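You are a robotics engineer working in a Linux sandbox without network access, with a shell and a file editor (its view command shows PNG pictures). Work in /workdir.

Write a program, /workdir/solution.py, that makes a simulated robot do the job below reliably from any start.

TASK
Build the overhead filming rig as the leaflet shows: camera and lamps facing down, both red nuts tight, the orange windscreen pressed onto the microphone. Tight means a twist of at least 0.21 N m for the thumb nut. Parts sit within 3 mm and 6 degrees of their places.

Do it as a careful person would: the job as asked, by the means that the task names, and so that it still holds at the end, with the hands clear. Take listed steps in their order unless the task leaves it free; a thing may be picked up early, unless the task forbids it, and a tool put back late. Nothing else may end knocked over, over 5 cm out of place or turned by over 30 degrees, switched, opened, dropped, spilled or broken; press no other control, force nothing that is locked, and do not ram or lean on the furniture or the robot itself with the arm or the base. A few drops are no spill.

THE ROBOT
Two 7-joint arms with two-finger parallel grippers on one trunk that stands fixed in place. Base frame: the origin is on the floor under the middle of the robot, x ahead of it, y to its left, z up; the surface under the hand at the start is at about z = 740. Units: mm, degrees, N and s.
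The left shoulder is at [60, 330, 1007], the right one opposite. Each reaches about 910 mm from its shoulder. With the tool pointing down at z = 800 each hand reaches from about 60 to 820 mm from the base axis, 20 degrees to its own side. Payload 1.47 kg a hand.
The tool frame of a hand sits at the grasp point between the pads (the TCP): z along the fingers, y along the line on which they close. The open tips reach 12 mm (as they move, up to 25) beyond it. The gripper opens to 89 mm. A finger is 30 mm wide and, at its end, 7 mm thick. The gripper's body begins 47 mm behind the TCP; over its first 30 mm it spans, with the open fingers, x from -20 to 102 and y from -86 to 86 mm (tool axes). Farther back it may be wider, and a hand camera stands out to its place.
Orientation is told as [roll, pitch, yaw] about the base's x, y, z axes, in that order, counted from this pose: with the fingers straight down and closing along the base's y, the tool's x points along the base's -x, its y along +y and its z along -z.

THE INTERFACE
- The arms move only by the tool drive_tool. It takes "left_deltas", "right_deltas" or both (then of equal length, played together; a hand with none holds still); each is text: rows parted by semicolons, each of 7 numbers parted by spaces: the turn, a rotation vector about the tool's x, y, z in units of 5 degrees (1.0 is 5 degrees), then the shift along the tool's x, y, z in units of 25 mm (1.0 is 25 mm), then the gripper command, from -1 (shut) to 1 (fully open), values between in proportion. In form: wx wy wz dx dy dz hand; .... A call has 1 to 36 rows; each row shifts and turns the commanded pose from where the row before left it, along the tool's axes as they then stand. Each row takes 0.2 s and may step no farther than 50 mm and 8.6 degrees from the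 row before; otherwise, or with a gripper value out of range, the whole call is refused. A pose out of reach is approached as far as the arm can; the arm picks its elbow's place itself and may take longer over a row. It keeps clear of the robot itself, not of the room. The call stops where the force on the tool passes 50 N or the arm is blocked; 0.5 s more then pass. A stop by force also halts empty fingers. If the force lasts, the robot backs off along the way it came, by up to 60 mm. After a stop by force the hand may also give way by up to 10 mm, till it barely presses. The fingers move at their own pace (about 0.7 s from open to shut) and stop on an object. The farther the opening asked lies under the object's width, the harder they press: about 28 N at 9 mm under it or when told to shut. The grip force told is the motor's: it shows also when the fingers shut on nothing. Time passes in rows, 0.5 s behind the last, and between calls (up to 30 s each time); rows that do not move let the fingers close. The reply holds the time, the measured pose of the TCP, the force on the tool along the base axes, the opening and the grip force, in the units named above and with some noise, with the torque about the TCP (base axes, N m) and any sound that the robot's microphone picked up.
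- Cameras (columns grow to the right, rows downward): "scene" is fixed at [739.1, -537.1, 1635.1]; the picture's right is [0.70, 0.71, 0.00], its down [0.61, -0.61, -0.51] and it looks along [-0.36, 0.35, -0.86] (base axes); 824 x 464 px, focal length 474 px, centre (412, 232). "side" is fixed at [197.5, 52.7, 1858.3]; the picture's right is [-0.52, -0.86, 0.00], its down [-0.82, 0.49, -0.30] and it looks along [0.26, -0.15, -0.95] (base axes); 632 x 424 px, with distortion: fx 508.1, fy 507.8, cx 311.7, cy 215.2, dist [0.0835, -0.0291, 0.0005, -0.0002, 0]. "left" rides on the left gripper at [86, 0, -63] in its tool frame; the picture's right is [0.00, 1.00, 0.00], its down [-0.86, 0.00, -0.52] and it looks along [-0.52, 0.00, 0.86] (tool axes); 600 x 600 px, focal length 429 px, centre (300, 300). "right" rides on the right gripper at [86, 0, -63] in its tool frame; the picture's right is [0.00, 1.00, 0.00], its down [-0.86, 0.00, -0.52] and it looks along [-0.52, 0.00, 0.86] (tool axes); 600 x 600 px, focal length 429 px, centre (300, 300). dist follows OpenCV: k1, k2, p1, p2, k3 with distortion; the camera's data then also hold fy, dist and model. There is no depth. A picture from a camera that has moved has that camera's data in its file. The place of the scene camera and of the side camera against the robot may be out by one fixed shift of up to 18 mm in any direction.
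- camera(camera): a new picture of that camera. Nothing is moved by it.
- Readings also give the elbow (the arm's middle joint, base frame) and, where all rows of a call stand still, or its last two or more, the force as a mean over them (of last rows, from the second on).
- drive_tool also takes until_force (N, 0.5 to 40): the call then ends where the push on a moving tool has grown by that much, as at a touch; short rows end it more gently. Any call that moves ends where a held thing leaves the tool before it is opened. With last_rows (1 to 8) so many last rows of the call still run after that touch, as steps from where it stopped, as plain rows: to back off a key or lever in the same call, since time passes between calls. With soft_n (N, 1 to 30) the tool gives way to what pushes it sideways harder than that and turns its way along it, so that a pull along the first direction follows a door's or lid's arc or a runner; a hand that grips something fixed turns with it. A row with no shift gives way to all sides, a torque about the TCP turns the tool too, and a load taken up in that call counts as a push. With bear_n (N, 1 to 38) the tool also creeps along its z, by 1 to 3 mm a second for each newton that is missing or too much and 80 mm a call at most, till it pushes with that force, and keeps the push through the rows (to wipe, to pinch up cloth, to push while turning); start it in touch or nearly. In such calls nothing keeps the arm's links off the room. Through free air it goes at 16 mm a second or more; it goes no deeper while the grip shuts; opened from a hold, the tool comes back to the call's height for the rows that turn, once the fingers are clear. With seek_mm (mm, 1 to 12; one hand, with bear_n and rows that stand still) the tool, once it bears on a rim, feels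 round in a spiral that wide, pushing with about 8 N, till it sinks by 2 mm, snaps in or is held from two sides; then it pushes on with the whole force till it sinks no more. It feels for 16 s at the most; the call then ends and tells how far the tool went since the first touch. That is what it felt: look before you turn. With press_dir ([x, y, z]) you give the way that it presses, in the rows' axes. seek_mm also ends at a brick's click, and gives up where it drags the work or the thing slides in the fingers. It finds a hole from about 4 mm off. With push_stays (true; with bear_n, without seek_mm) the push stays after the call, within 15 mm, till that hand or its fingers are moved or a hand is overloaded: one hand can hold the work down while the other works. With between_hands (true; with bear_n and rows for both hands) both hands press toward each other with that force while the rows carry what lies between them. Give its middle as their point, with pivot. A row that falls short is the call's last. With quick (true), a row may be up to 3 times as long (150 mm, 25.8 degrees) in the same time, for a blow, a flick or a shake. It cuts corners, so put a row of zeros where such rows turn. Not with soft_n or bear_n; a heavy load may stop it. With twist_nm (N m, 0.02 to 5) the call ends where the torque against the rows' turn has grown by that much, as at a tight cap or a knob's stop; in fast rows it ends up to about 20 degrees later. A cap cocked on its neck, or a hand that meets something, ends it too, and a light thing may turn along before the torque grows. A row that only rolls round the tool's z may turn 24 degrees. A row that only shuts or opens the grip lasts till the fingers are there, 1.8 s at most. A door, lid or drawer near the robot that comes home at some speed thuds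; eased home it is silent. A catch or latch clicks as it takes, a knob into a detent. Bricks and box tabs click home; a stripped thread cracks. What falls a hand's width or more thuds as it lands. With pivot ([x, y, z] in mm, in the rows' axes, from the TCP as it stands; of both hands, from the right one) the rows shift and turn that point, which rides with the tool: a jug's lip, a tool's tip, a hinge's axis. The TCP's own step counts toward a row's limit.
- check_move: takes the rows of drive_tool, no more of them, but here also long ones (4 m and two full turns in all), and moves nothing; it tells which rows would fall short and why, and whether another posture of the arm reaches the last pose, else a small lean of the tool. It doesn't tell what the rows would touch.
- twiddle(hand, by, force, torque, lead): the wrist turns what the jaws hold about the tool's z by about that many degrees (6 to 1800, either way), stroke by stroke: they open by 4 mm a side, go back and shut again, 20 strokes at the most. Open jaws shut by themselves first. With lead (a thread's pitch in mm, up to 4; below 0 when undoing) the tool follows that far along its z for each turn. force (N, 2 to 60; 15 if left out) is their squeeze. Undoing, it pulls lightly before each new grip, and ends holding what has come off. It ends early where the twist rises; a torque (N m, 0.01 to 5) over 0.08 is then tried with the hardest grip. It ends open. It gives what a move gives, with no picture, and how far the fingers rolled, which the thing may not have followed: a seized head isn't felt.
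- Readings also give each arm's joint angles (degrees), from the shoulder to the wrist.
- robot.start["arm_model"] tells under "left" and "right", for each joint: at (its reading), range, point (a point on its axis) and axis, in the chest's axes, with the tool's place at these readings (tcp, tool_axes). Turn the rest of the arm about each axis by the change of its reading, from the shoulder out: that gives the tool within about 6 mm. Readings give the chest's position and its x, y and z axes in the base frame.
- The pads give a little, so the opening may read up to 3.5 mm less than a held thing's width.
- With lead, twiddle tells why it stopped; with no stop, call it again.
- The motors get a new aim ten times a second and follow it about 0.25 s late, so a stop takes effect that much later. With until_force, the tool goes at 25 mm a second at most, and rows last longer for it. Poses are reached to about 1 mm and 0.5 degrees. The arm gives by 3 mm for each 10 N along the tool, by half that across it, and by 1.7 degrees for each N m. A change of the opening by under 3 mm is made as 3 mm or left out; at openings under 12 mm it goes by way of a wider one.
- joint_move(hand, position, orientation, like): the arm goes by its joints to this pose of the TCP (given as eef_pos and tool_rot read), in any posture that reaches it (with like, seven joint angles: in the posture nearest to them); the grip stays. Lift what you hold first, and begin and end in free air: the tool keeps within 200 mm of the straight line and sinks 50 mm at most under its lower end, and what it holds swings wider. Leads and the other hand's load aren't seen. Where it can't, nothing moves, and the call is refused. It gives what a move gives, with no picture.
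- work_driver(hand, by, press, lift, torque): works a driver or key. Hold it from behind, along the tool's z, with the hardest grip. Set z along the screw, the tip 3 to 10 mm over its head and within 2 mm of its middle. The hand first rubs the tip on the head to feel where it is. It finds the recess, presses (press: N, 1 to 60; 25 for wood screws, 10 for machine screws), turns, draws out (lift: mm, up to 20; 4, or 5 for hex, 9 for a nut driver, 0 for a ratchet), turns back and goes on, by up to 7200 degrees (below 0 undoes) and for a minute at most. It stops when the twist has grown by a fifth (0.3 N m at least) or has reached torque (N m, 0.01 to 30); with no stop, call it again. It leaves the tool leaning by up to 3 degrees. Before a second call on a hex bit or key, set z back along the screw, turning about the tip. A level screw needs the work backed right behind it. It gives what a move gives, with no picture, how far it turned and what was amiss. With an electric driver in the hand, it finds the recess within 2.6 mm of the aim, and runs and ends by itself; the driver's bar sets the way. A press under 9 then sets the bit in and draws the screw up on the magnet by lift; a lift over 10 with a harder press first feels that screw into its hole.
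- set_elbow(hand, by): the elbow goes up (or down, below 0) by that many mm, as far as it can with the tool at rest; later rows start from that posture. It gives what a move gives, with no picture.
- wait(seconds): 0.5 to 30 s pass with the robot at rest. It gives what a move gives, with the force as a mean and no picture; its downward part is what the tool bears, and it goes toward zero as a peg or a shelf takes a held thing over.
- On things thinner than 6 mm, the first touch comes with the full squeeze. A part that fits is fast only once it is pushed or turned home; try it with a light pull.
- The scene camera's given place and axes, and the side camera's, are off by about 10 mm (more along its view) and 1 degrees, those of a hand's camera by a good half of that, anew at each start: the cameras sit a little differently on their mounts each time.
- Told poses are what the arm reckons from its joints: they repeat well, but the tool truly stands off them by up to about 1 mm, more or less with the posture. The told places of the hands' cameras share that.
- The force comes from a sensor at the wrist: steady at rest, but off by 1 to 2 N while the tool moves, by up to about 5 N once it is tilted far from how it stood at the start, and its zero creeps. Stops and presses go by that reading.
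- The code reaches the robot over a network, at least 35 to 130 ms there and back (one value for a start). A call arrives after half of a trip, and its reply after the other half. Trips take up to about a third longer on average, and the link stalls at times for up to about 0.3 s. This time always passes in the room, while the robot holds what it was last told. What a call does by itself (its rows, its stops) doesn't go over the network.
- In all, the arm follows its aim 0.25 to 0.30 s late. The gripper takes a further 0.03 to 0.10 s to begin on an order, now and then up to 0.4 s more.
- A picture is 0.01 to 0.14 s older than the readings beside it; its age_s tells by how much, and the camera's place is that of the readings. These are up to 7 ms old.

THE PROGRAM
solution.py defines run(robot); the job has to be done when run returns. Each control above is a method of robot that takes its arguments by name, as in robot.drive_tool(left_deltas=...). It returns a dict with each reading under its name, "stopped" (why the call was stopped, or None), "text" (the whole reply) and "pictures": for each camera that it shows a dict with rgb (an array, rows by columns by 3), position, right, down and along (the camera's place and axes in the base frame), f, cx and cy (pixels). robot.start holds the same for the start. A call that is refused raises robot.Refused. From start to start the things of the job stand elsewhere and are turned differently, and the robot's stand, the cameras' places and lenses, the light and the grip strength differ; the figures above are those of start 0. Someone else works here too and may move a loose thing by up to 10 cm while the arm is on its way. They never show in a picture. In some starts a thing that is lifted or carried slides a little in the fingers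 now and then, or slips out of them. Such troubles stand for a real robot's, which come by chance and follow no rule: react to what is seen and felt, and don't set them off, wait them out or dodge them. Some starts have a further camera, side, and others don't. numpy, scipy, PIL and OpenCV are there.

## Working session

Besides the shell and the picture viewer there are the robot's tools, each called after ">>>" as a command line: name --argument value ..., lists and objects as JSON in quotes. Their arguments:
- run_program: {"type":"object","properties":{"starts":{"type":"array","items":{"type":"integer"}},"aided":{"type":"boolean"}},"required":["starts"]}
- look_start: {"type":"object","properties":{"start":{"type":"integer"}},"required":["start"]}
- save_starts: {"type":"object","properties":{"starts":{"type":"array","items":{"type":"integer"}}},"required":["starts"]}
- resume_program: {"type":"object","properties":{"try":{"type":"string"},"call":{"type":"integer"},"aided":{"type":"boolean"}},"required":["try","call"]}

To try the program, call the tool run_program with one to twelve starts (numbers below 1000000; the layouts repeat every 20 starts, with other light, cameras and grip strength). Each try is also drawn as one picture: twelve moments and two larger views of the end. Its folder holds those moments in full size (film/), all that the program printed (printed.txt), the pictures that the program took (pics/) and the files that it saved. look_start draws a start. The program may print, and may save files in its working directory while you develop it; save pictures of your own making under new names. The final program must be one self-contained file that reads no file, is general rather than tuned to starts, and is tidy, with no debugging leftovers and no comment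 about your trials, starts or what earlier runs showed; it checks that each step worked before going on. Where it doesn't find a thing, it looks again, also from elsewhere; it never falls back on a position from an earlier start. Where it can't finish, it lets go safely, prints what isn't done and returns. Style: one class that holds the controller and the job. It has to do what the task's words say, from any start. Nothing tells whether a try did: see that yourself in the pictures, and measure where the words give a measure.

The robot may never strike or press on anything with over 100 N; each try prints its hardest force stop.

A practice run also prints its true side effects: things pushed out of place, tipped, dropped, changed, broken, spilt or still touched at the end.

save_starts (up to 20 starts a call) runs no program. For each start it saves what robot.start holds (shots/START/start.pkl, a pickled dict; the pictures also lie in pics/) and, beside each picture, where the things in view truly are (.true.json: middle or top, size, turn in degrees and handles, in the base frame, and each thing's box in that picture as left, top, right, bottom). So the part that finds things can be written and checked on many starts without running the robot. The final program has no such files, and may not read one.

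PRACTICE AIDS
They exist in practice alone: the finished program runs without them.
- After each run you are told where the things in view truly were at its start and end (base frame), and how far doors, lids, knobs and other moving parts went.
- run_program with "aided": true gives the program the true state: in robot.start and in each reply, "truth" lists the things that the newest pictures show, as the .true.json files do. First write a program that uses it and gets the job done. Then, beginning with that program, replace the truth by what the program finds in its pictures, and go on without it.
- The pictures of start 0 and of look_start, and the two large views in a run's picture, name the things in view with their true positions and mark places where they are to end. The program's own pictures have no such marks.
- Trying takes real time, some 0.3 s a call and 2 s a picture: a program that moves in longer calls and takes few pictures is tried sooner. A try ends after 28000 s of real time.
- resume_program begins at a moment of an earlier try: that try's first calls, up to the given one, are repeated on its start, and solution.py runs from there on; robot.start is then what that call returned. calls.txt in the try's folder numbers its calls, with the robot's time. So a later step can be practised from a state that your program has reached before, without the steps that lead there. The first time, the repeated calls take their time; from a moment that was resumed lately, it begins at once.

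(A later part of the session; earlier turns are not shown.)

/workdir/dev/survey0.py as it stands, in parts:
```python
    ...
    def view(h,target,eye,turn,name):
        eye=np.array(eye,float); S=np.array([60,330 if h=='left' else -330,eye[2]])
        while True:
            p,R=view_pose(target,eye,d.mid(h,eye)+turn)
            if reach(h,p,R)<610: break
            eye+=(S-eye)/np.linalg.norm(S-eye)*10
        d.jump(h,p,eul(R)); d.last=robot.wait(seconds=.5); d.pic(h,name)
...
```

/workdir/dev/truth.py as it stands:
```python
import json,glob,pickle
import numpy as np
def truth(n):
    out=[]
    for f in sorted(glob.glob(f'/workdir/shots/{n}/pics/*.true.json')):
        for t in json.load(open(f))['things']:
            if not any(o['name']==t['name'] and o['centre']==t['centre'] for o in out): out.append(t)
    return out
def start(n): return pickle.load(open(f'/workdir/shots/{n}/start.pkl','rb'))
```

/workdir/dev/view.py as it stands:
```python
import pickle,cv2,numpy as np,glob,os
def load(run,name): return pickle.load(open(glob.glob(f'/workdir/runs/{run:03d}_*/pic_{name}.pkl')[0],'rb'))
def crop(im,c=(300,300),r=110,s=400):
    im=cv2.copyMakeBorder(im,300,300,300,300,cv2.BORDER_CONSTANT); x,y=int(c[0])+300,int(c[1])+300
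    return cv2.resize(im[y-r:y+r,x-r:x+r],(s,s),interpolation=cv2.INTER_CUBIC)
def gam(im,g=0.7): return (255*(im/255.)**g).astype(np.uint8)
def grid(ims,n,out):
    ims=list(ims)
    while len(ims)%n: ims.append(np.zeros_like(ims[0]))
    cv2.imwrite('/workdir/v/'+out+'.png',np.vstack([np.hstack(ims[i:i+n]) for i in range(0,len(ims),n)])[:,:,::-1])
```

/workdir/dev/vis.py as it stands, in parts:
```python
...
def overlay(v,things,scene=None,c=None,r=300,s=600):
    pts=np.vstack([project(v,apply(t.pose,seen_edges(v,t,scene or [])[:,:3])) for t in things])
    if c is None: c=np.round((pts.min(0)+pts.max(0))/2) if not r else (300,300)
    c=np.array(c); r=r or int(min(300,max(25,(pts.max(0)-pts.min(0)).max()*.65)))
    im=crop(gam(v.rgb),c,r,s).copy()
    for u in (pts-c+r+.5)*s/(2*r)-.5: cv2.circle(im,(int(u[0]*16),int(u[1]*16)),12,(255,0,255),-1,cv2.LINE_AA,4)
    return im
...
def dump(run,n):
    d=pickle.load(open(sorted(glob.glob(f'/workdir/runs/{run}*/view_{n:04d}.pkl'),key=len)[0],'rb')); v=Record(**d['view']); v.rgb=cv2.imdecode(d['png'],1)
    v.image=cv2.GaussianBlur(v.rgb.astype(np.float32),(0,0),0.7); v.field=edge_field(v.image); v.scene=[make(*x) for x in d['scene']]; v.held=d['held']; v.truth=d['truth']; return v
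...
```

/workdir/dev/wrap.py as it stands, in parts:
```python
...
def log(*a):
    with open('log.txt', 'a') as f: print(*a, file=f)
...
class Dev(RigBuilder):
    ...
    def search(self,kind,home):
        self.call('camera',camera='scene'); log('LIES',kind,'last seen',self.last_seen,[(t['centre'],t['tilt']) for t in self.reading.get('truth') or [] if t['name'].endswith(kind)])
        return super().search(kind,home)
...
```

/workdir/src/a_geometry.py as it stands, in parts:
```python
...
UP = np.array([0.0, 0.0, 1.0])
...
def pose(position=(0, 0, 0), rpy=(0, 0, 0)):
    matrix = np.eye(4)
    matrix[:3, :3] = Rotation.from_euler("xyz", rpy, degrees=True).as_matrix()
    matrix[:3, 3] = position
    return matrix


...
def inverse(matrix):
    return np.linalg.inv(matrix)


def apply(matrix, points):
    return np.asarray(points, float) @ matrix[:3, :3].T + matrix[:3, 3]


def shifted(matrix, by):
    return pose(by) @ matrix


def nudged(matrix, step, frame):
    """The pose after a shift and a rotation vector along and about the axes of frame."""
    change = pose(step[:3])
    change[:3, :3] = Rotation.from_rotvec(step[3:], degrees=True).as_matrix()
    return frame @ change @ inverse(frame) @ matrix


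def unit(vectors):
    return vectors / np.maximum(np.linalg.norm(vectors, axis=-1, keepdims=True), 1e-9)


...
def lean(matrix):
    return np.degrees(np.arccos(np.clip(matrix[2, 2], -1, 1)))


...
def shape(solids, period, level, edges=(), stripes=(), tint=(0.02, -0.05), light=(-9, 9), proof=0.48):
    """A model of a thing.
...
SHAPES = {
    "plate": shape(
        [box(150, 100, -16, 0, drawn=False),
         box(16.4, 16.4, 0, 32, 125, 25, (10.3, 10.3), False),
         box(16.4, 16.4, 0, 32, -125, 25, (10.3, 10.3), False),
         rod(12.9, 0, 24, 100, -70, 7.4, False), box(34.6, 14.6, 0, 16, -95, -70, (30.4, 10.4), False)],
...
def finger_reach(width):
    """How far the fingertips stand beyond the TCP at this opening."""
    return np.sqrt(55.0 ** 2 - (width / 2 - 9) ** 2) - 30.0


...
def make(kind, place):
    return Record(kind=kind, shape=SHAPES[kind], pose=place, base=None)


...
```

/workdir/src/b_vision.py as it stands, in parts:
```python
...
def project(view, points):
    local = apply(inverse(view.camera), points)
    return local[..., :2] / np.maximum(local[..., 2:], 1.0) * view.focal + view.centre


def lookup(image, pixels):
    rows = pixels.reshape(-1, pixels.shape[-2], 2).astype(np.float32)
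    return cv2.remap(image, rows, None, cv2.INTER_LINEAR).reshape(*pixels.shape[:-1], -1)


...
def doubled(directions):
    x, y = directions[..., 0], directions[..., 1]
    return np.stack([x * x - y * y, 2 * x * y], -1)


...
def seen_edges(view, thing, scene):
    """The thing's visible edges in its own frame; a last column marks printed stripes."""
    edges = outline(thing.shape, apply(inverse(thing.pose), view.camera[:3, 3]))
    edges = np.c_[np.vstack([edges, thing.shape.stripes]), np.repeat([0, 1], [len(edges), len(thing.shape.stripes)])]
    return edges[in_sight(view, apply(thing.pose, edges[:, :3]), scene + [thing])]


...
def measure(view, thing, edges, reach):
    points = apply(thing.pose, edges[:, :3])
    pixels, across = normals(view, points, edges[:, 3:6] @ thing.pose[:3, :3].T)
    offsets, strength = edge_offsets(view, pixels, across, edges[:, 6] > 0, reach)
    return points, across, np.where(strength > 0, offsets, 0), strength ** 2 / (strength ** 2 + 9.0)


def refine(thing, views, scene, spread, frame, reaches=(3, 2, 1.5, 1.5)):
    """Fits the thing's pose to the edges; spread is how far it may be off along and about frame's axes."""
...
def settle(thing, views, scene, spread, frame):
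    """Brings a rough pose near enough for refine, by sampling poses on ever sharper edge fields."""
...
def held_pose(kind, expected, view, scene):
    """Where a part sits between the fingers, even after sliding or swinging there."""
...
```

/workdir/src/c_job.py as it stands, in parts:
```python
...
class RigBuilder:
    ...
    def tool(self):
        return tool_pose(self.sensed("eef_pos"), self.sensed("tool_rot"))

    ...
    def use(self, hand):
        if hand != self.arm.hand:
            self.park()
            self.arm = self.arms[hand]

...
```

```bash
cd /workdir; ls runs | tail -12; dev/ls 027_start43 170 | grep -vE '^(spot|held|mount)' | head -120
```

```text
026_start52
026_start57
026_start58
026_start59
027_start30
027_start37
027_start41
027_start43
027_start46
027_start47
027_start58
027_start59
PLAN microphone ('left', 'w', 12, 'tilt', 0) 0.2s
track microphone True [0.65, 0.69] [451.2 277.  743.2] [   0.1   -0.3 -121. ] moved [-0.5 -1.5 -0.6] [ 0.1 -0.3 -0. ] vs truth [ 0.2 -0.8 -0.8] tilt 0/0
hold microphone 0.71 0.74 d[-1.3 -0.5  0.7] r[-0.4  0.4  0. ] vs truth [ 0.1 -0.4 -0.4] tilt 0/0
hold microphone 0.77 0.77 d[ 0.1  0.1 -0. ] r[ 0.  0. -0.] vs truth [-0.7  0.3 -0.3] tilt 0/0
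track plate True [0.92, 0.92] [633.5  74.4 756.2] [   0.    -0.  -177.7] moved [0.1 0.  0.6] [ 0.  -0.  -0.1] vs truth [ 0.5 -0.6  0.2] tilt 0/0
SHORT microphone -0.5
SEAT microphone -0.4 [0.72, 0.71, 0.72, 0.73] vs truth [ 0.4  0.2 -0.3] tilt 0/0
== checkpoint 70 microphone
PLAN recorder ('left', 'w', 60, 'tilt', 44) 0.7s
track recorder True [0.47, 0.75] [ 503.5 -357.6  743.3] [-2.1  0.8  0.2] moved [-0.4 -1.1 -0.2] [-2.1  0.8 -0.1] vs truth [-0.1 -0.6 -0.8] tilt 2/0
hold recorder 0.45 0.67 d[ -0.1  -1.7 -16. ] r[-2.5  0.3 -0. ] vs truth [ -0.1  -1.4 -16.7] tilt 5/0
hold recorder 0.62 0.62 d[ 0.  -0.2 -0. ] r[-0.1 -0.   0. ] vs truth [  0.7   0.1 -16.1] tilt 0/5
track plate True [0.93, 0.93] [633.7  75.  756.2] [   0.     0.  -177.7] moved [0.2 0.6 0.1] [0. 0. 0.] vs truth [ 0.7 -0.   0.2] tilt 0/0
SHORT recorder -4.8
SEAT recorder 0.5 [0.69, 0.7, 0.71, 0.62] vs truth [0.4 0.  0.7] tilt 0/0
== checkpoint 97 recorder
PLAN windscreen ('left', 'w', 28, 'tilt', 0) 0.3s
track windscreen True [0.61, 0.63] [403.  344.  744.5] [   0.     0.1 -149.1] moved [-0.5 -0.  -0. ] [ 0.   0.1 -0. ] vs truth [0.9 0.  0.7] tilt 0/0
hold windscreen 0.25 0.48 d[-0.   0.1 -1.5] r[ 0.1 -0.3 -0. ] vs truth [ 0.1 -0.2 -0.6] tilt 0/0
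hold windscreen 0.42 0.42 d[-0.  0.  0.] r[-0.  0.  0.] vs truth [-0.2 -0.3  0.1] tilt 0/0
track plate True [0.92, 0.92] [633.7  74.5 756.2] [   0.     0.  -177.7] moved [ 0.1 -0.5 -0. ] [-0.  0. -0.] vs truth [ 0.7 -0.5  0.2] tilt 0/0
track microphone True [0.7, 0.68] [530.9 140.1 755.8] [   0.1    0.2 -177.5] moved [ 0.1 -0.1  0.1] [-0.  0. -0.] vs truth [ 0.8  0.1 -0.2] tilt 0/0
SHORT windscreen 0.8
SEAT windscreen 1.6 [0.54, 0.54, 0.55, 0.55] vs truth [0.3 0.5 0.7] tilt 0/0
== checkpoint 124 windscreen
PLAN post ('left', 'w', 20, 'tilt', 23) 0.2s
track post True [0.72, 0.75] [541.6 277.2 744. ] [-0.  -0.1 89.6] moved [ 0.   0.3 -0. ] [-0.  -0.1  0.4] vs truth [0.6 0.1 0. ] tilt 0/0
hold post 0.47 0.65 d[-0.4 -0.5 -0.6] r[-0.2  0.5 -0. ] vs truth [-0.1  0.4 -0.9] tilt 1/1
hold post 0.25 0.64 d[64.9  0.5  0.4] r[  0.2 -22.3  -0.2] vs truth [-31.3  -1.   -2.2] tilt 22/0
track plate True [0.88, 0.88] [633.6  74.6 755.8] [   0.     0.  -177.7] moved [-0.1  0.1 -0.4] [-0.   0.   0.1] vs truth [ 0.6 -0.4 -0.2] tilt 0/0
SHORT post -6.0
SETBACK the post did not stay in its seat
LIES post last seen [759.6  55.3 838.8] [([542.0, 342.0, 833.0], 0), ([816.0, 52.0, 782.0], 68)]
EXAM 165 post [759.5  54.7 755.8] True [0.66, 0.41] vs truth [ 0.1 -0.1  0.2] tilt 68/68 24s
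PLAN post ('left', 'w', 20, 'tilt', 44) 0.2s
track post True [0.76, 0.76] [898.9  49.  748.3] [ -3.1 -67.6   1.4] moved [ 0.5 -0.2 -0.1] [-0.  -0.  -0.1] vs truth [ 0.6 -0.2  0.2] tilt 68/68
hold post 0.59 0.65 d[ 1.1 -0.5 -0. ] r[-0.2 -0.3  0.1] vs truth [ 1.  -0.3  0.1] tilt 68/68
REFUSED joint_move it found no way there; nothing moved
hold post 0.57 0.57 d[-0.4 -0.1  0.5] r[-0.   0.1  0. ] vs truth [0.1 0.1 0.2] tilt 0/0
track plate True [0.82, 0.82] [633.7  75.  755.8] [   0.     0.  -177.7] moved [0.1 0.4 0. ] [-0.  0. -0.] vs truth [ 0.7 -0.  -0.2] tilt 0/0
SHORT post 0.4
SEAT post 0.1 [0.62, 0.61, 0.63, 0.6] vs truth [-0.3 -0.3 -0.1] tilt 0/0
== checkpoint 190 post
PLAN post ('left', 'w', 20, 'tilt', 0) 0.1s
track post True [0.72, 0.71] [542.7 341.7 743.9] [ -0.    0.2 179.1] moved [ 0.1 -0.3  0.1] [-0.   0.2  0.4] vs truth [ 0.4 -0.4 -0.1] tilt 0/0
hold post 0.63 0.68 d[ 1.1  0.3 -0.7] r[0.  0.  0.1] vs truth [-0.4 -0.4 -0.9] tilt 0/0
hold post 0.66 0.66 d[ 0.1  0.1 -0.1] r[ 0.  -0.1  0. ] vs truth [-1.4 -0.8 -0.9] tilt 0/0
track plate True [0.9, 0.9] [633.8  74.4 756. ] [   0.     0.  -177.7] moved [ 0.1 -0.6  0.2] [0. 0. 0.] vs truth [ 0.8 -0.6  0. ] tilt 0/0
SHORT post -0.8
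SEAT post 0.0 [0.73, 0.72, 0.74, 0.75] vs truth [ 0.6 -0.4  0.1] tilt 0/0
== checkpoint 216 post
PLAN bridge ('left', 'w', 69, 'tilt', 0) 0.1s
track bridge True [0.56, 0.91] [496.1 448.4 755.6] [ -0.    0.6 169.8] moved [-0.3 -0.3  0.4] [-2.  -0.1 -0. ] vs truth [0.  0.4 0.2] tilt 1/1
hold bridge 0.8 0.8 d[-0.1  0.   0. ] r[-0.3  0.   0. ] vs truth [0.1 0.2 0.2] tilt 1/1
hold bridge 0.77 0.77 d[ 0. -0.  0.] r[-0.1 -0.1  0.1] vs truth [-0.  -0.1  0.3] tilt 0/0
track plate True [0.94, 0.94] [633.9  74.3 756.1] [   0.     0.  -177.7] moved [ 0.1 -0.   0.1] [ 0.  0. -0.] vs truth [ 0.9 -0.7  0.1] tilt 0/0
track post True [0.64, 0.64] [760.3  54.2 756.2] [   0.     0.1 -177.2] moved [ 0.3 -0.2  0. ] [0.2 0.  0.2] vs truth [ 0.1 -0.8  0.2] tilt 0/0
track post True [0.67, 0.7] [509.1  44.8 756.1] [   0.1    0.1 -177.4] moved [-0.5  0.3 -0. ] [0.  0.1 0.3] vs truth [ 0.  -0.1  0.1] tilt 0/0
SHORT bridge 0.0
SEAT bridge -0.2 [0.84, 0.84, 0.84, 0.85] vs truth [ 0.  -0.   0.6] tilt 0/0
== checkpoint 242 bridge
PLAN nut ('left', 'w', 28, 'tilt', 30) 1.7s
track nut True [0.48, 0.6] [316.6 282.3 745.9] [ 0.1 -0.4 60. ] moved [-1.4 -0.4  0.3] [ 0.1 -0.4  0. ] vs truth [0.6 0.2 2.4] tilt 0/0
hold nut 0.41 0.52 d[-0.6 -0.2  1.7] r[-0.2 -3.9  0.2] vs truth [ 0.3 -0.3  3.4] tilt 4/0
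hold nut 0.55 0.57 d[ 0.2 -0.1 -1.4] r[-0.1  0.6  0. ] vs truth [1.  0.4 2.5] tilt 1/4
track plate True [0.78, 0.66] [634.   74.6 756.1] [   0.     0.  -177.6] moved [ 0.1  0.3 -0. ] [ 0.  -0.   0.1] vs truth [ 1.  -0.4  0.1] tilt 0/0
track bridge True [0.72, 0.76] [634.9  48.9 915.6] [ 0.3 -0.2  2.3] moved [-0.2 -0.4 -0.4] [ 0.3 -0.3 -0.1] vs truth [-0.1 -0.2  0.2] tilt 0/0
SHORT nut 2.2
hold nut 0.47 0.54 d[0.7 0.1 0.9] r[ 0.1 -3.9  0.1] vs truth [ 0.7 -0.1  3.2] tilt 4/0
SHORT nut 3.1
SHORT nut 1.2
SEAT nut 2.8 [0.64, 0.66, 0.64, 0.64] vs truth [ 0.6 -0.3  3.4] tilt 0/0
== checkpoint 363 nut
PLAN nut ('right', 'w', 28, 'tilt', 8) 1.2s
track nut True [0.68, 0.72] [317.7 350.3 744.7] [   0.9    0.3 -105.1] moved [ 0.2 -0.2  1.4] [0.9 0.3 0. ] vs truth [0.6 0.3 1.2] tilt 1/0
hold nut 0.56 0.64 d[ 1.2  0.1 -0.7] r[0.1 0.5 0.1] vs truth [-0.6 -0.8 -0.7] tilt 1/0
hold nut 0.62 0.64 d[-0.1  0.  -0. ] r[-0.1  0.5  0.1] vs truth [ 0.5 -0.4 -0.6] tilt 1/1
track plate True [0.84, 0.83] [633.4  74.4 756. ] [   0.     0.  -177.7] moved [-0.6 -0.2 -0.1] [ 0.  0. -0.] vs truth [ 0.4 -0.6  0. ] tilt 0/0
track bridge True [0.58, 0.83] [634.7  50.3 916. ] [-0.  -0.3  2.4] moved [0.4 1.6 0.5] [-0.4 -0.1  0.2] vs truth [-0.3  0.3  0.6] tilt 0/0
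SHORT nut 0.2
SEAT nut 2.4 [0.64, 0.66, 0.63, 0.59] vs truth [-1.2 -0.5  2.2] tilt 0/0
== checkpoint 437 nut
PLAN diffuser ('right', 'w', 42, 'tilt', 23) 0.8s
track diffuser True [0.85, 0.85] [ 450.  -205.9  743.1] [  0.    0.1 135. ] moved [-0.3  0.7  0.2] [ 0.   0.1 -0. ] vs truth [-1.   0.1 -0.3] tilt 0/0
hold diffuser 0.75 0.75 d[-0.6  0.1  0. ] r[0.  0.1 0. ] vs truth [-0.1 -0.2 -0.3] tilt 0/0
hold diffuser 0.8 0.8 d[-0. -0.  0.] r[ 0.1 -0.2  0.1] vs truth [-0.5 -0.2 -1.1] tilt 0/1
track plate True [0.9, 0.9] [633.6  74.5 755.7] [   0.     0.  -177.7] moved [ 0.2  0.1 -0.3] [ 0.  0. -0.] vs truth [ 0.6 -0.5 -0.3] tilt 0/0
track bridge True [0.79, 0.8] [634.8  49.8 915.8] [-0.1  0.1  2.6] moved [-0.1 -0.6  0.1] [-0.   0.4  0.3] vs truth [-0.2 -0.2  0.4] tilt 0/0
SHORT diffuser -0.4
SEAT diffuser -0.7 [0.84, 0.84, 0.84, 0.84] vs truth [-0.   0.1 -0.5] tilt 0/0
== checkpoint 463 diffuser
PLAN diffuser ('right', 'w', 42, 'tilt', 0) 0.1s
track diffuser True [0.83, 0.84] [ 450.4 -282.   742.9] [   0.    -0.1 -104.9] moved [-0.2 -0.3  0. ] [ 0.  -0.1 -0. ] vs truth [-0.6 -1.  -0.5] tilt 0/0
hold diffuser 0.73 0.75 d[ 0.5  0.  -0.2] r[ 0.2 -0.  -0. ] vs truth [-0.6 -0.9 -0.8] tilt 0/0
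hold diffuser 0.78 0.78 d[-0.1  0.1  0.1] r[0.  0.1 0. ] vs truth [-0.9  0.3 -0.5] tilt 0/1
track plate True [0.79, 0.79] [633.3  74.6 755.8] [   0.     0.  -177.7] moved [-0.3  0.1  0.1] [-0. -0. -0.] vs truth [ 0.3 -0.4 -0.2] tilt 0/0
track bridge True [0.83, 0.83] [634.7  49.8 916. ] [-0.4 -0.2  2.6] moved [ 0.2 -0.1  0.1] [-0.3 -0.3 -0. ] vs truth [-0.4 -0.2  0.6] tilt 0/0
SHORT diffuser -0.9
SEAT diffuser -0.6 [0.82, 0.82, 0.82, 0.82] vs truth [-0.8 -0.1 -0.2] tilt 0/0
== checkpoint 489 diffuser
PLAN lamp ('right', 'w', 40, 'tilt', 23) 0.5s
track lamp True [0.63, 0.69] [ 555.1 -207.2  743.1] [   0.7   -2.  -104.8] moved [-0.  -1.2  2. ] [ 0.7 -2.   0. ] vs truth [-0.9 -0.5 -0.9] tilt 2/0
hold lamp 0.33 0.65 d[ 5.3 -0.3  0.9] r[ -0.1 -12.3   0.1] vs truth [-1.1 -2.6  0.2] tilt 14/0
hold lamp 0.63 0.63 d[0.3 0.2 0.4] r[ 0.1 -0.6  0. ] vs truth [-3.   0.1 -0.2] tilt 1/14
track plate True [0.83, 0.83] [633.3  74.3 755.6] [   0.     0.  -177.7] moved [-0.  -0.3 -0.2] [0. 0. 0.] vs truth [ 0.3 -0.7 -0.4] tilt 0/0
track diffuser True [0.67, 0.68] [705.   52.9 907.3] [   0.5    0.  -147.4] moved [ 0.1  0.2 -0. ] [ 0. -0.  0.] vs truth [-0.   0.  -0.1] tilt 0/0
SHORT lamp 13.7
hold lamp 0.64 0.66 d[0.6 0.1 0.6] r[ 0. -1. -0.] vs truth [-2.7  0.9 -0.4] tilt 0/16
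SHORT lamp 14.2
SHORT lamp 5.8
SEAT lamp 6.2 [0.38, 0.39, 0.43, 0.38] vs truth [ 0.9 -0.4 -0.5] tilt 1/14
PLAN lamp ('right', 'w', 40, 'tilt', 23) 0.3s
track lamp True [0.37, 0.6] [699.7  52.7 923. ] [   1.1   -0.5 -162.2] moved [-3.5  0.3  0.5] [ 0.4 -1.2  0. ] vs truth [-2.2  0.1 -0. ] tilt 1/14
SEAT lamp 3.4 [0.48, 0.53, 0.55, 0.52] vs truth [1.3 0.2 2.7] tilt 0/0
PLAN lamp ('right', 'w', 40, 'tilt', 23) 0.3s
track lamp True [0.6, 0.51] [705.3  53.5 919.7] [   0.     0.4 -147.4] moved [-0.1  0.5 -0. ] [-0.4  0.4 -0. ] vs truth [1.1 0.5 2.7] tilt 0/0
SEAT lamp 2.7 [0.55, 0.56, 0.52, 0.53] vs truth [0.4 0.2 2. ] tilt 0/0
== checkpoint 549 lamp
PLAN lamp ('right', 'w', 40, 'tilt', 0) 0.1s
track lamp True [0.81, 0.79] [ 555.4 -280.2  744.4] [  -0.5    0.2 -119.1] moved [0.4 0.6 0.2] [-0.5  0.2 -0. ] vs truth [-0.5  0.6  0.4] tilt 1/0
```

```bash
cd /workdir; cat dev/vis.py; dev/ls 027_start43 170 | grep -E '^(mount)'; dev/lg 027_start43 | grep -nE 'picture|^hold' | grep -B1 -E 'hold (recorder|post|lamp|nut)' | cut -c1-150 | head -50
```

```text
import sys,pickle,glob,time
sys.path.insert(0,'/workdir/dev')
from view import crop,gam,grid
from truth import truth
for _f in ('a_geometry','b_vision'): exec(open(f'/workdir/src/{_f}.py').read())
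np.set_printoptions(precision=2,suppress=True,linewidth=170)
NAMES={'plate':'filming plate','frame tray':'frame tray','camera tray':'camera tray','microphone':'microphone','recorder':'sound recorder','windscreen':'microphone windscreen','post':'square post','bridge':'camera bridge','nut':'thumb nut','diffuser':'lamp diffuser','lamp':'puck lamp','camera':'video camera','battery':'camera battery'}
NOM=pose((86,0,-63),(-31.13,0,90))
def mkview(p,l,hand,mount=np.eye(4)):
    told=np.eye(4); told[:3,:3]=Rotation.from_matrix(np.array([p['right'],p['down'],p['along']]).T).as_matrix(); told[:3,3]=p['position']
    tool=told@inverse(NOM); tool[:3,3]=l[hand+'_eef_pos']; raw=told; told=tool@NOM
    img=cv2.GaussianBlur(p['rgb'].astype(np.float32),(0,0),0.7)
    return Record(rgb=p['rgb'],image=img,field=edge_field(img),told=told,camera=told@mount,focal=p['f'],centre=np.array([p['cx'],p['cy']])-.5,tool=tool,raw=raw,width=l[hand+'_gripper_width'],hand=hand)
def ld(s,n,mount=np.eye(4)):
    p,l,t=pickle.load(open(f'/workdir/runs/010_start{s}/pic_{n}.pkl','rb')); return mkview(p,l,'left' if n[0]=='l' else 'right',mount)
def mkthing(kind,P): return Record(kind=kind,shape=SHAPES[kind],pose=P)
def overlay(v,things,scene=None,c=None,r=300,s=600):
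    pts=np.vstack([project(v,apply(t.pose,seen_edges(v,t,scene or [])[:,:3])) for t in things])
    if c is None: c=np.round((pts.min(0)+pts.max(0))/2) if not r else (300,300)
    c=np.array(c); r=r or int(min(300,max(25,(pts.max(0)-pts.min(0)).max()*.65)))
    im=crop(gam(v.rgb),c,r,s).copy()
    for u in (pts-c+r+.5)*s/(2*r)-.5: cv2.circle(im,(int(u[0]*16),int(u[1]*16)),12,(255,0,255),-1,cv2.LINE_AA,4)
    return im
import functools
@functools.lru_cache(None)
def truth(s):
    out=[]
    for f in glob.glob(f'/workdir/runs/010_start{s}/pic_*.pkl'):
        for t in pickle.load(open(f,'rb'))[2]:
            if not any(o['name']==t['name'] and np.linalg.norm(np.subtract(o['centre'],t['centre']))<5 for o in out): out.append(t)
    return out
def dump(run,n):
    d=pickle.load(open(sorted(glob.glob(f'/workdir/runs/{run}*/view_{n:04d}.pkl'),key=len)[0],'rb')); v=Record(**d['view']); v.rgb=cv2.imdecode(d['png'],1)
    v.image=cv2.GaussianBlur(v.rgb.astype(np.float32),(0,0),0.7); v.field=edge_field(v.image); v.scene=[make(*x) for x in d['scene']]; v.held=d['held']; v.truth=d['truth']; return v
def views(run): return sorted(int(f[-8:-4]) for f in glob.glob(f'/workdir/runs/{run}*/view_*.pkl'))
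mount d[-3.5  9.2  9.8] r[ 0.2  0.6 -0.4] plate [633.8  74.6 755.8] [   0.     0.  -177.7]
mount d[-4.4  3.1  4.4] r[-0.2  0.1 -0.3] plate [633.4  74.4 755.5] [   0.     0.  -177.7]
90:  #84 picture
91:hold recorder 0.45 0.67 d[ -0.1  -1.7 -16. ] r[-2.5  0.3 -0. ] vs truth [ -0.1  -1.4 -16.7] tilt 5/0
95:  #89 picture
96:hold recorder 0.62 0.62 d[ 0.  -0.2 -0. ] r[-0.1 -0.   0. ] vs truth [  0.7   0.1 -16.1] tilt 0/5
--
155:  #138 picture
156:hold post 0.47 0.65 d[-0.4 -0.5 -0.6] r[-0.2  0.5 -0. ] vs truth [-0.1  0.4 -0.9] tilt 1/1
159:  #142 picture
160:hold post 0.25 0.64 d[64.9  0.5  0.4] r[  0.2 -22.3  -0.2] vs truth [-31.3  -1.   -2.2] tilt 22/0
--
196:  #178 picture
197:hold post 0.59 0.65 d[ 1.1 -0.5 -0. ] r[-0.2 -0.3  0.1] vs truth [ 1.  -0.3  0.1] tilt 68/68
201:  #182 picture
202:hold post 0.57 0.57 d[-0.4 -0.1  0.5] r[-0.   0.1  0. ] vs truth [0.1 0.1 0.2] tilt 0/0
--
227:  #203 picture
228:hold post 0.63 0.68 d[ 1.1  0.3 -0.7] r[0.  0.  0.1] vs truth [-0.4 -0.4 -0.9] tilt 0/0
232:  #208 picture
233:hold post 0.66 0.66 d[ 0.1  0.1 -0.1] r[ 0.  -0.1  0. ] vs truth [-1.4 -0.8 -0.9] tilt 0/0
--
292:  #256 picture
293:hold nut 0.41 0.52 d[-0.6 -0.2  1.7] r[-0.2 -3.9  0.2] vs truth [ 0.3 -0.3  3.4] tilt 4/0
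296:  #260 picture
297:hold nut 0.55 0.57 d[ 0.2 -0.1 -1.4] r[-0.1  0.6  0. ] vs truth [1.  0.4 2.5] tilt 1/4
305:  #266 picture
306:hold nut 0.47 0.54 d[0.7 0.1 0.9] r[ 0.1 -3.9  0.1] vs truth [ 0.7 -0.1  3.2] tilt 4/0
--
422:  #378 picture
423:hold nut 0.56 0.64 d[ 1.2  0.1 -0.7] r[0.1 0.5 0.1] vs truth [-0.6 -0.8 -0.7] tilt 1/0
426:  #382 picture
427:hold nut 0.62 0.64 d[-0.1  0.  -0. ] r[-0.1  0.5  0.1] vs truth [ 0.5 -0.4 -0.6] tilt 1/1
--
565:  #503 picture
566:hold lamp 0.33 0.65 d[ 5.3 -0.3  0.9] r[ -0.1 -12.3   0.1] vs truth [-1.1 -2.6  0.2] tilt 14/0
569:  #507 picture
570:hold lamp 0.63 0.63 d[0.3 0.2 0.4] r[ 0.1 -0.6  0. ] vs truth [-3.   0.1 -0.2] tilt 1/14
578:  #513 picture
579:hold lamp 0.64 0.66 d[0.6 0.1 0.6] r[ 0. -1. -0.] vs truth [-2.7  0.9 -0.4] tilt 0/16
--
672:  #601 picture
673:hold lamp 0.75 0.75 d[ 0.1 -0.  -0.6] r[-0.2 -0.1  0.1] vs truth [-0.6 -0.7  0. ] tilt 0/0
676:  #605 picture
677:hold lamp 0.73 0.73 d[-0.1 -0.   0.1] r[-0.   0.1  0. ] vs truth [-0.1 -0.  -0.2] tilt 0/0
```

```bash
cd /workdir; cat > dev/t14.py <<'E'
exec(open('/workdir/dev/vis.py').read())
run=sys.argv[1]; ims=[]
for n in map(int,sys.argv[2:]):
    v=dump(run,n); kind,ih=v.held
    sc=[t for t in v.scene]
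    i=min((k for k,t in enumerate(sc) if t.kind==kind),key=lambda k:np.linalg.norm((sc[k].pose-v.tool@ih)[:3,3])); sc.pop(i)
    P=held_pose(kind,v.tool@ih,v,sc)
    print(n,kind,[(t['centre'],t['tilt']) for t in v.truth if t['name'].endswith(kind)], apply(v.tool@ih,SHAPES[kind].middle), apply(P,SHAPES[kind].middle))
    ims+= [crop(gam(v.rgb),np.array((300,350)),170,480).copy(), overlay(v,[make(kind,v.tool@ih)],sc,c=(300,350),r=170,s=480), overlay(v,[make(kind,P)],sc,c=(300,350),r=170,s=480)]
rows=[np.hstack(ims[i:i+3]) for i in range(0,len(ims),3)]
cv2.imwrite('/workdir/v/o.png',np.vstack(rows)[...,::-1])
E
OMP_NUM_THREADS=1 python3 dev/t14.py 027_start43 84 142 503
```

```text
84 recorder [([504.0, -356.0, 810.0], 0)] [ 504.11 -356.2   809.28] [ 503.86 -357.44  793.28]
142 post [([542.0, 342.0, 833.0], 0), ([735.0, 53.0, 901.0], 0)] [734.71  53.34 905.19] [703.68  52.04 898.8 ]
503 lamp [([555.0, -205.0, 804.0], 0), ([556.0, -281.0, 764.0], 0)] [ 554.42 -206.68  803.74] [ 553.89 -207.59  804.21]
```

View /workdir/v/o.png

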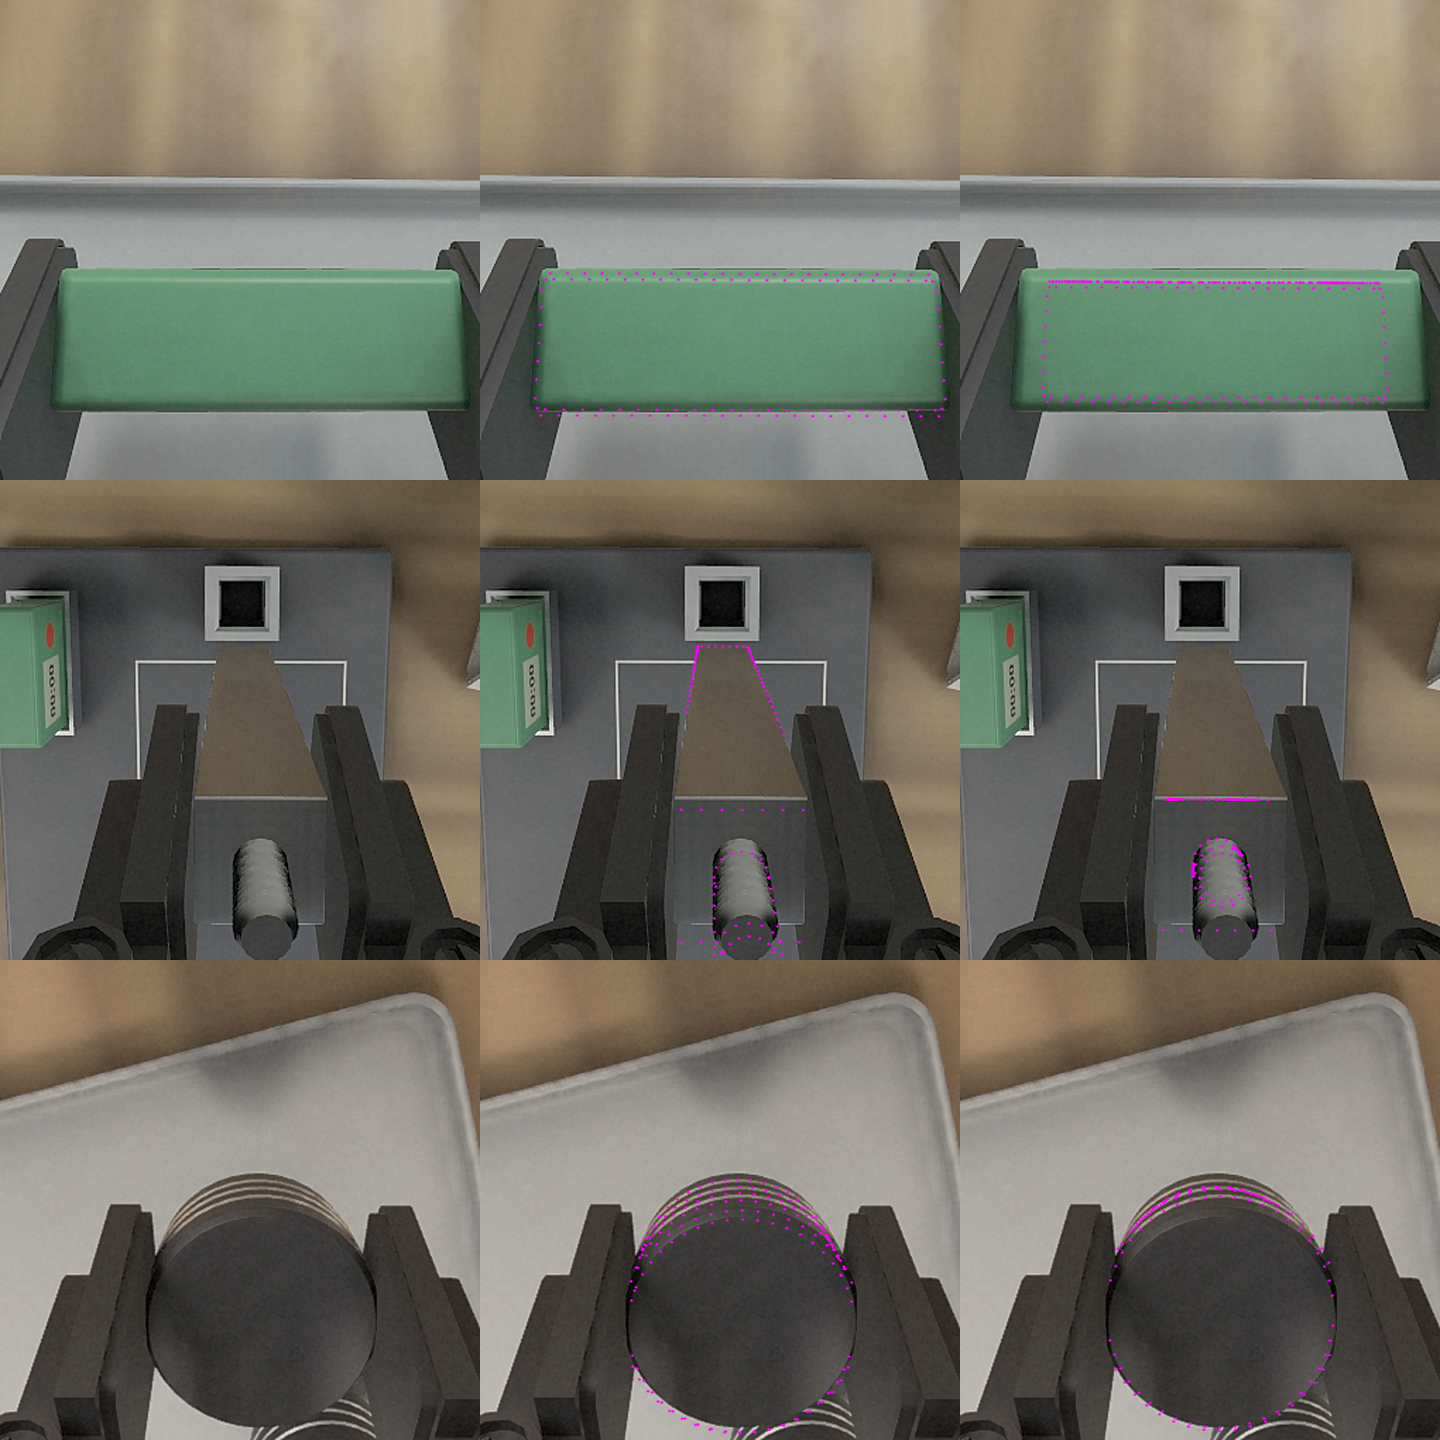

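```bash
cd /workdir; ls runs | cut -c1-3 | uniq -c | tail -14; cat > dev/held_set.py <<'E'
exec(open('/workdir/dev/vis.py').read())
import re,os
out=[]
for d in sorted(glob.glob('/workdir/runs/02[3-9]_*')):
    if not os.path.exists(d+'/log.txt'): continue
    L=open(d+'/log.txt').read().split('\n'); first=True; good=None
    for i,l in enumerate(L):
        if l.startswith('PLAN'): first=True
        if l.startswith('hold ') and 'picture' in L[i-1]:
            n=int(re.search(r'#(\d+)',L[i-1])[1]); D=pickle.load(open(f'{d}/view_{n:04d}.pkl','rb'))
            if not D['truth'] or not D['held']: continue
            kind,ih=D['held']; P=D['view']['tool']@ih; c=apply(P,SHAPES[kind].middle)
            T=[t for t in D['truth'] if t['name'].endswith(kind)]
            if not T: continue
            t=min(T,key=lambda t:np.linalg.norm(c-t['centre']))
            out.append(dict(run=os.path.basename(d),n=n,kind=kind,first=first,centre=np.array(t['centre']),tilt=t['tilt'],err=t['centre']-c,lean=lean(P),hand=180-lean(D['view']['tool']))); first=False
pickle.dump(out,open('/workdir/dev/held.pkl','wb')); print(len(out))
for o in out:
    if np.linalg.norm(o['err'])>2.8 or abs(o['tilt']-o['lean'])>3: print(o['run'],o['n'],o['kind'],o['first'],o['err'].round(1),o['tilt'],round(o['lean']),'hand',round(o['hand']))
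E
OMP_NUM_THREADS=1 python3 dev/held_set.py
```

```text
      1 014
      1 015
      1 016
      1 017
      1 018
      1 019
      1 020
      1 021
      1 022
      1 023
      8 024
      6 025
     12 026
      8 027
499
023_start0 204 lamp False [ 3.3 -2.2  3.3] 12 1 hand 11
024_start10 563 battery False [ 2.2 -0.6  3.1] 1 1 hand 16
024_start2 132 windscreen False [ 0.5 -5.9  9.7] 9 1 hand 9
024_start2 138 windscreen False [ 0.4 -8.3 10.5] 6 0 hand 9
024_start2 143 windscreen False [-0.2 -9.4 12.2] 7 1 hand 10
024_start2 149 windscreen False [-0.7 -8.3 10.9] 8 0 hand 13
024_start2 154 windscreen False [ 1.2 -5.9 10.2] 3 1 hand 18
024_start2 181 post False [ 1.4 -1.4  7. ] 4 0 hand 3
024_start2 187 post False [ 3.7 -2.4  3.7] 4 1 hand 2
024_start3 87 recorder False [0.1 1.8 0.6] 5 0 hand 41
024_start3 93 recorder False [-0.1  2.1  0.6] 4 1 hand 41
024_start4 398 diffuser False [-0.1 -0.1  4.3] 1 1 hand 1
024_start6 500 battery False [ 2.5 -0.7  2. ] 1 0 hand 1
024_start6 506 battery False [ 2.5 -0.2  2.1] 0 0 hand 0
024_start7 193 bridge False [-0.3 -0.3 -2.9] 1 0 hand 0
024_start7 524 battery False [-0.1 -2.6  3.3] 2 1 hand 8
025_start14 339 lamp True [ 1.2 -0.4 -4.8] 1 0 hand 0
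025_start9 396 lamp True [ 0.1  1.2 -3.2] 3 0 hand 0
027_start41 482 battery False [ 1.9 -0.3  2.2] 1 1 hand 7
027_start43 89 recorder False [-0.7 -0.3 16.1] 5 0 hand 41
027_start43 142 post False [ 0.3 -0.3 -4.2] 0 0 hand 23
027_start43 260 nut False [-1.3 -0.4 -3.8] 4 0 hand 34
027_start43 507 lamp False [ 2.9 -0.2  0.5] 14 0 hand 36
027_start43 513 lamp False [ 2.4 -0.9  1. ] 16 1 hand 37
027_start58 62 microphone False [ 1.4 -0.6  3.3] 1 0 hand 22
027_start58 456 lamp False [2.4 0.  0.2] 9 0 hand 38
027_start58 462 lamp False [2.7 0.5 0.3] 10 1 hand 39
```

```bash
cd /workdir; cat > dev/t15.py <<'E'
exec(open('/workdir/dev/vis.py').read())
from scipy.spatial import cKDTree
import multiprocessing as mp
H=pickle.load(open('/workdir/dev/held.pkl','rb'))
def crowd(view,points):
    local=apply(inverse(view.camera),points); rays=local[:,:2]/local[:,2:]
    return 1/cKDTree(rays).query_ball_point(rays,1.2/local[:,2],return_length=True)
def ev(thing,view,scene):
    edges=seen_edges(view,thing,scene)
    if not len(edges): return 0,0,0,0
    points, across, offsets, weight = measure(view, thing, edges, 2.0)
    aligned = (unit(lookup(view.field, project(view, points) + offsets[:, None] * across))* doubled(across)).sum(1) > 0.7
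    c=(weight * (np.abs(offsets) < 1.2) * (aligned | (edges[:, 6] > 0))); w=crowd(view,points)
    return c.sum(),len(c),(c*w).sum(),w.sum()
def trials(kind,expected,view,scene):
    pads = view.tool @ pose((0, 0, finger_reach(view.width) - 8)); out=[]
    for mode,slides in (('r',np.arange(0,32,2)),('s',np.arange(0,32,4))):
        for slide in slides:
            t=make(kind, shifted(expected, -slide * UP))
            if mode=='s': settle(t, [view], scene, np.array([2.5, 0.3, 2, 0.3, 5, 0.3]), pads)
            refine(t, [view], scene, [1, 0.4, 1, 0.4, 1.5, 0.4], pads)
            out.append((mode,slide,t.pose,ev(t,view,scene),np.abs(apply(t.pose - expected, t.shape.surface)).max()))
    return out
def one(a):
    i,o=a; v=dump(o['run']+'/',o['n']) if 0 else dump(o['run'],o['n']); kind,ih=v.held; sc=list(v.scene)
    k=min((k for k,t in enumerate(sc) if t.kind==kind),key=lambda k:np.linalg.norm((sc[k].pose-v.tool@ih)[:3,3])); sc.pop(k)
    E=v.tool@ih; res=[dict(o=o,pert=None,T=trials(kind,E,v,sc))]
    if np.linalg.norm(o['err'])<2.5 and abs(o['tilt']-o['lean'])<3 and i%2==0:
        r=np.random.default_rng(i); s=r.uniform(2,12); a=r.normal(0,4)*(r.random()<.5)
        pads = v.tool @ pose((0, 0, finger_reach(v.width) - 8))
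        res.append(dict(o=o,pert=(s,a),T=trials(kind,nudged(shifted(E,s*UP),np.array([0,0,0,0,a,0]),pads),v,sc)))
    return res
if __name__=='__main__':
    with mp.Pool(2) as p: R=sum(p.map(one,list(enumerate(H)),4),[])
    pickle.dump(R,open('/workdir/dev/held_trials.pkl','wb'))
E
time OMP_NUM_THREADS=1 python3 dev/t15.py
```

```text
real	5m39.991s
user	11m11.070s
sys	0m1.995s
```

```bash
cd /workdir; cat > dev/t16.py <<'E'
exec(open('/workdir/dev/vis.py').read())
R=pickle.load(open('/workdir/dev/held_trials.pkl','rb'))
def err(r,t):
    o=r['o']; return np.linalg.norm(apply(t[2],SHAPES[o['kind']].middle)-o['centre']),abs(lean(t[2])-o['tilt'])
def test(name,f,use=lambda t:True,show=False):
    bad=[[],[]]
    for r in R:
        if r['o']['run'].startswith('024_start2') and r['o']['kind']=='windscreen': continue
        T=[t for t in r['T'] if use(t)]; top=max(t[3][2] for t in T)
        t=max(T,key=lambda t:f(t,top)); e=err(r,t)
        if e[0]>3.2 or e[1]>4.5: bad[r['pert'] is not None].append((r,t,e))
    print(name,len(bad[0]),len(bad[1]),'big',*[sum(e[0]>6 or e[1]>8 for _,_,e in b) for b in bad])
    if show:
        for r,t,e in bad[0]+bad[1]: o=r['o']; print('  ',o['run'],o['n'],o['kind'],r['pert'] and np.round(r['pert'],1),t[0],t[1],np.round(e,1),'hand',round(o['hand']),np.round(t[3]),'best possible',np.round(min((err(r,t) for t in r['T']),key=lambda e:e[0]+e[1]/2),1))
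old=lambda t:t[0]=='s' or t[1]==0
pen=lambda t,a=.06,b=0:a*min(t[4]/4,1)+b*t[4]
if __name__=='__main__':
    print(len(R),sum(r['pert'] is None for r in R))
    test('old',lambda t,top:t[3][0]/(t[3][1]+10)-pen(t),old)
    for nm,u in (('old set',old),('all',lambda t:True)):
        test(nm+' ratio',lambda t,top:t[3][2]/(t[3][3]+10)-pen(t),u)
        for k in (0,.15,.25,.35):
            for a,b in ((.06,0),(.03,.002),(.06,.002),(.06,.004)):
                test(f'{nm} total {k} {a} {b}',lambda t,top:(t[3][2]-k*t[3][3])/top-pen(t,a,b),u)
E
OMP_NUM_THREADS=1 python3 dev/t16.py
```

```text
734 499
old 31 28 big 13 17
old set ratio 24 26 big 9 18
old set total 0 0.06 0 34 26 big 19 18
old set total 0 0.03 0.002 32 26 big 17 17
old set total 0 0.06 0.002 31 26 big 16 17
old set total 0 0.06 0.004 28 25 big 13 16
old set total 0.15 0.06 0 28 25 big 12 18
old set total 0.15 0.03 0.002 28 25 big 12 17
old set total 0.15 0.06 0.002 26 25 big 10 17
old set total 0.15 0.06 0.004 25 24 big 9 17
old set total 0.25 0.06 0 28 25 big 12 16
old set total 0.25 0.03 0.002 29 25 big 13 16
old set total 0.25 0.06 0.002 26 25 big 10 16
old set total 0.25 0.06 0.004 26 24 big 10 16
old set total 0.35 0.06 0 28 25 big 12 16
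old set total 0.35 0.03 0.002 28 24 big 12 16
old set total 0.35 0.06 0.002 26 24 big 10 16
old set total 0.35 0.06 0.004 26 24 big 10 15
all ratio 22 10 big 8 4
all total 0 0.06 0 33 11 big 18 1
all total 0 0.03 0.002 31 11 big 16 1
all total 0 0.06 0.002 30 11 big 15 1
all total 0 0.06 0.004 27 11 big 12 2
all total 0.15 0.06 0 27 10 big 11 1
all total 0.15 0.03 0.002 27 10 big 11 1
all total 0.15 0.06 0.002 25 10 big 9 1
all total 0.15 0.06 0.004 24 9 big 8 1
all total 0.25 0.06 0 26 10 big 10 1
all total 0.25 0.03 0.002 27 10 big 11 1
all total 0.25 0.06 0.002 24 10 big 8 1
all total 0.25 0.06 0.004 24 9 big 8 1
all total 0.35 0.06 0 26 9 big 10 1
all total 0.35 0.03 0.002 26 8 big 10 1
all total 0.35 0.06 0.002 24 8 big 8 1
all total 0.35 0.06 0.004 24 8 big 8 1
```

```bash
cd /workdir; cat > dev/t17.py <<'E'
__name__='x'; exec(open('/workdir/dev/t16.py').read())
test('all ratio',lambda t,top:t[3][2]/(t[3][3]+10)-pen(t,.06,.002),show=True)
E
OMP_NUM_THREADS=1 python3 dev/t17.py
```

```text
all ratio 21 11 big 8 5
   023_start0 204 lamp None r 0 [ 4.7 10.9] hand 11 [ 59. 159.  47. 127.] best possible [ 4.7 10.1]
   024_start1 501 battery None s 8 [3.2 0.6] hand 8 [21. 25. 17. 19.] best possible [0.7 0.7]
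   024_start10 563 battery None r 0 [3.7 0.5] hand 16 [20. 22. 14. 15.] best possible [3.2 0.4]
   024_start2 79 microphone None s 0 [3.6 0.1] hand 1 [59. 96. 54. 86.] best possible [2.2 0.9]
   024_start2 176 post None s 8 [7.2 4.2] hand 1 [ 60. 128.  52.  98.] best possible [1.2 0.6]
   024_start2 181 post None s 0 [5.9 1.7] hand 3 [57. 98. 54. 91.] best possible [5.9 1.7]
   024_start2 187 post None s 4 [5.  2.4] hand 2 [58. 81. 55. 76.] best possible [4.6 1.7]
   024_start3 83 recorder None s 4 [2.  4.7] hand 45 [164. 214.  63.  87.] best possible [0.8 1.3]
   024_start3 87 recorder None r 0 [2.1 4.8] hand 41 [146. 214.  48.  83.] best possible [2.1 4.7]
   024_start6 500 battery None s 0 [3.6 0.7] hand 1 [22. 25. 17. 19.] best possible [3.1 0.5]
   024_start6 506 battery None s 0 [4.4 2.6] hand 0 [19. 23. 15. 18.] best possible [3.1 0.3]
   025_start12 173 recorder None s 8 [3.7 3.7] hand 1 [116. 194. 115. 193.] best possible [1.  0.7]
   025_start15 429 battery None s 0 [3.4 1.5] hand 2 [22. 24. 16. 18.] best possible [2.1 1.7]
   027_start43 89 recorder None r 0 [16.1  4.9] hand 41 [146. 226.  41.  82.] best possible [11.8  4.8]
   027_start43 503 lamp None s 0 [1.7 9.9] hand 21 [ 96. 162.  39.  63.] best possible [2.2 2.2]
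   027_start43 507 lamp None r 0 [ 3.  13.4] hand 36 [ 87. 127.  29.  49.] best possible [ 3.2 12.4]
   027_start43 513 lamp None r 0 [ 2.8 15.6] hand 37 [ 87. 125.  30.  49.] best possible [ 3.  14.3]
   027_start58 58 microphone None s 8 [4.2 0.7] hand 23 [69. 79. 40. 48.] best possible [0.8 0.1]
   027_start58 62 microphone None r 0 [3.5 0.7] hand 22 [66. 80. 38. 49.] best possible [2.5 0.5]
   027_start58 456 lamp None r 0 [2.5 8.6] hand 38 [ 82. 125.  28.  49.] best possible [2.9 7.4]
   027_start58 462 lamp None r 0 [2.8 8.9] hand 39 [ 79. 123.  28.  49.] best possible [2.8 8.9]
   024_start3 83 recorder [12.   4.1] s 16 [1.9 4.7] hand 45 [164. 214.  61.  86.] best possible [0.5 0.3]
   024_start6 58 microphone [2.1 0. ] s 8 [4.5 1.1] hand 24 [47. 71. 29. 44.] best possible [1.  1.7]
   025_start12 173 recorder [10.6  3.4] s 20 [3.8 3.9] hand 1 [114. 194. 114. 192.] best possible [1.2 1.5]
   025_start15 429 battery [ 2.9 -7.5] r 2 [1.8 8.9] hand 2 [33. 42. 23. 30.] best possible [3.  1.5]
   027_start41 400 lamp [ 4.4 -8.2] s 0 [ 3.8 20.4] hand 16 [ 96. 132.  33.  52.] best possible [1.7 8. ]
   027_start43 84 recorder [4.8 0. ] s 16 [6.9 1.3] hand 46 [ 69. 108.  52.  78.] best possible [0.9 2.6]
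   027_start46 463 lamp [ 8.  -9.8] r 6 [3.2 6.6] hand 0 [ 76. 165.  57. 128.] best possible [2.2 8.1]
   027_start47 84 recorder [ 2.  -3.8] r 0 [2.5 4.7] hand 0 [ 60. 111.  46.  76.] best possible [0.9 1.3]
   027_start47 161 post [8.2 2.1] s 0 [9. 2.] hand 0 [45. 64. 43. 58.] best possible [0.4 1.8]
   027_start58 58 microphone [6.3 2. ] s 16 [4.9 0.8] hand 23 [69. 80. 40. 48.] best possible [1.1 0.8]
   027_start58 452 lamp [10.8 -2.3] s 12 [3.1 9.2] hand 29 [ 75. 118.  28.  47.] best possible [1.2 2.4]
```

```bash
cd /workdir; python3 - <<'E'
s=open('dev/t15.py').read()
s=s.replace("""    for mode,slides in (('r',np.arange(0,32,2)),('s',np.arange(0,32,4))):""","""    for mode,slides in (('r',[0]),('n',[0,3,6,9,12,16,20]),('s',[0,5,10,15])):""")
s=s.replace("""            refine(t, [view], scene, [1, 0.4, 1, 0.4, 1.5, 0.4], pads)
""","""            if mode=='n': settle(t, [view], scene, np.array([1.5, 0.3, 1.5, 0.3, 0.5, 0.3]), pads)
            refine(t, [view], scene, [1, 0.4, 1, 0.4, 1.5 if mode=='s' else 0.7, 0.4], pads)
""")
s=s.replace("np.abs(apply(t.pose - expected, t.shape.surface)).max()))","np.abs(apply(t.pose - expected, t.shape.surface)).max(),(inverse(pads)@t.pose@inverse(expected)@pads)[:3,3],lean(inverse(expected)@t.pose)))")
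s=s.replace("H=pickle.load(open('/workdir/dev/held.pkl','rb'))","H=[o for o in pickle.load(open('/workdir/dev/held.pkl','rb')) if not(o['run'][:10]=='024_start2' and o['kind']=='windscreen')]")
s=s.replace("s=r.uniform(2,12); a=r.normal(0,4)*(r.random()<.5)","s=r.uniform(2,9); a=r.normal(0,7)*(r.random()<.3)")
open('dev/t15.py','w').write(s)
E
time OMP_NUM_THREADS=1 python3 dev/t15.py
```

```text
real	6m19.971s
user	12m29.609s
sys	0m2.502s
```

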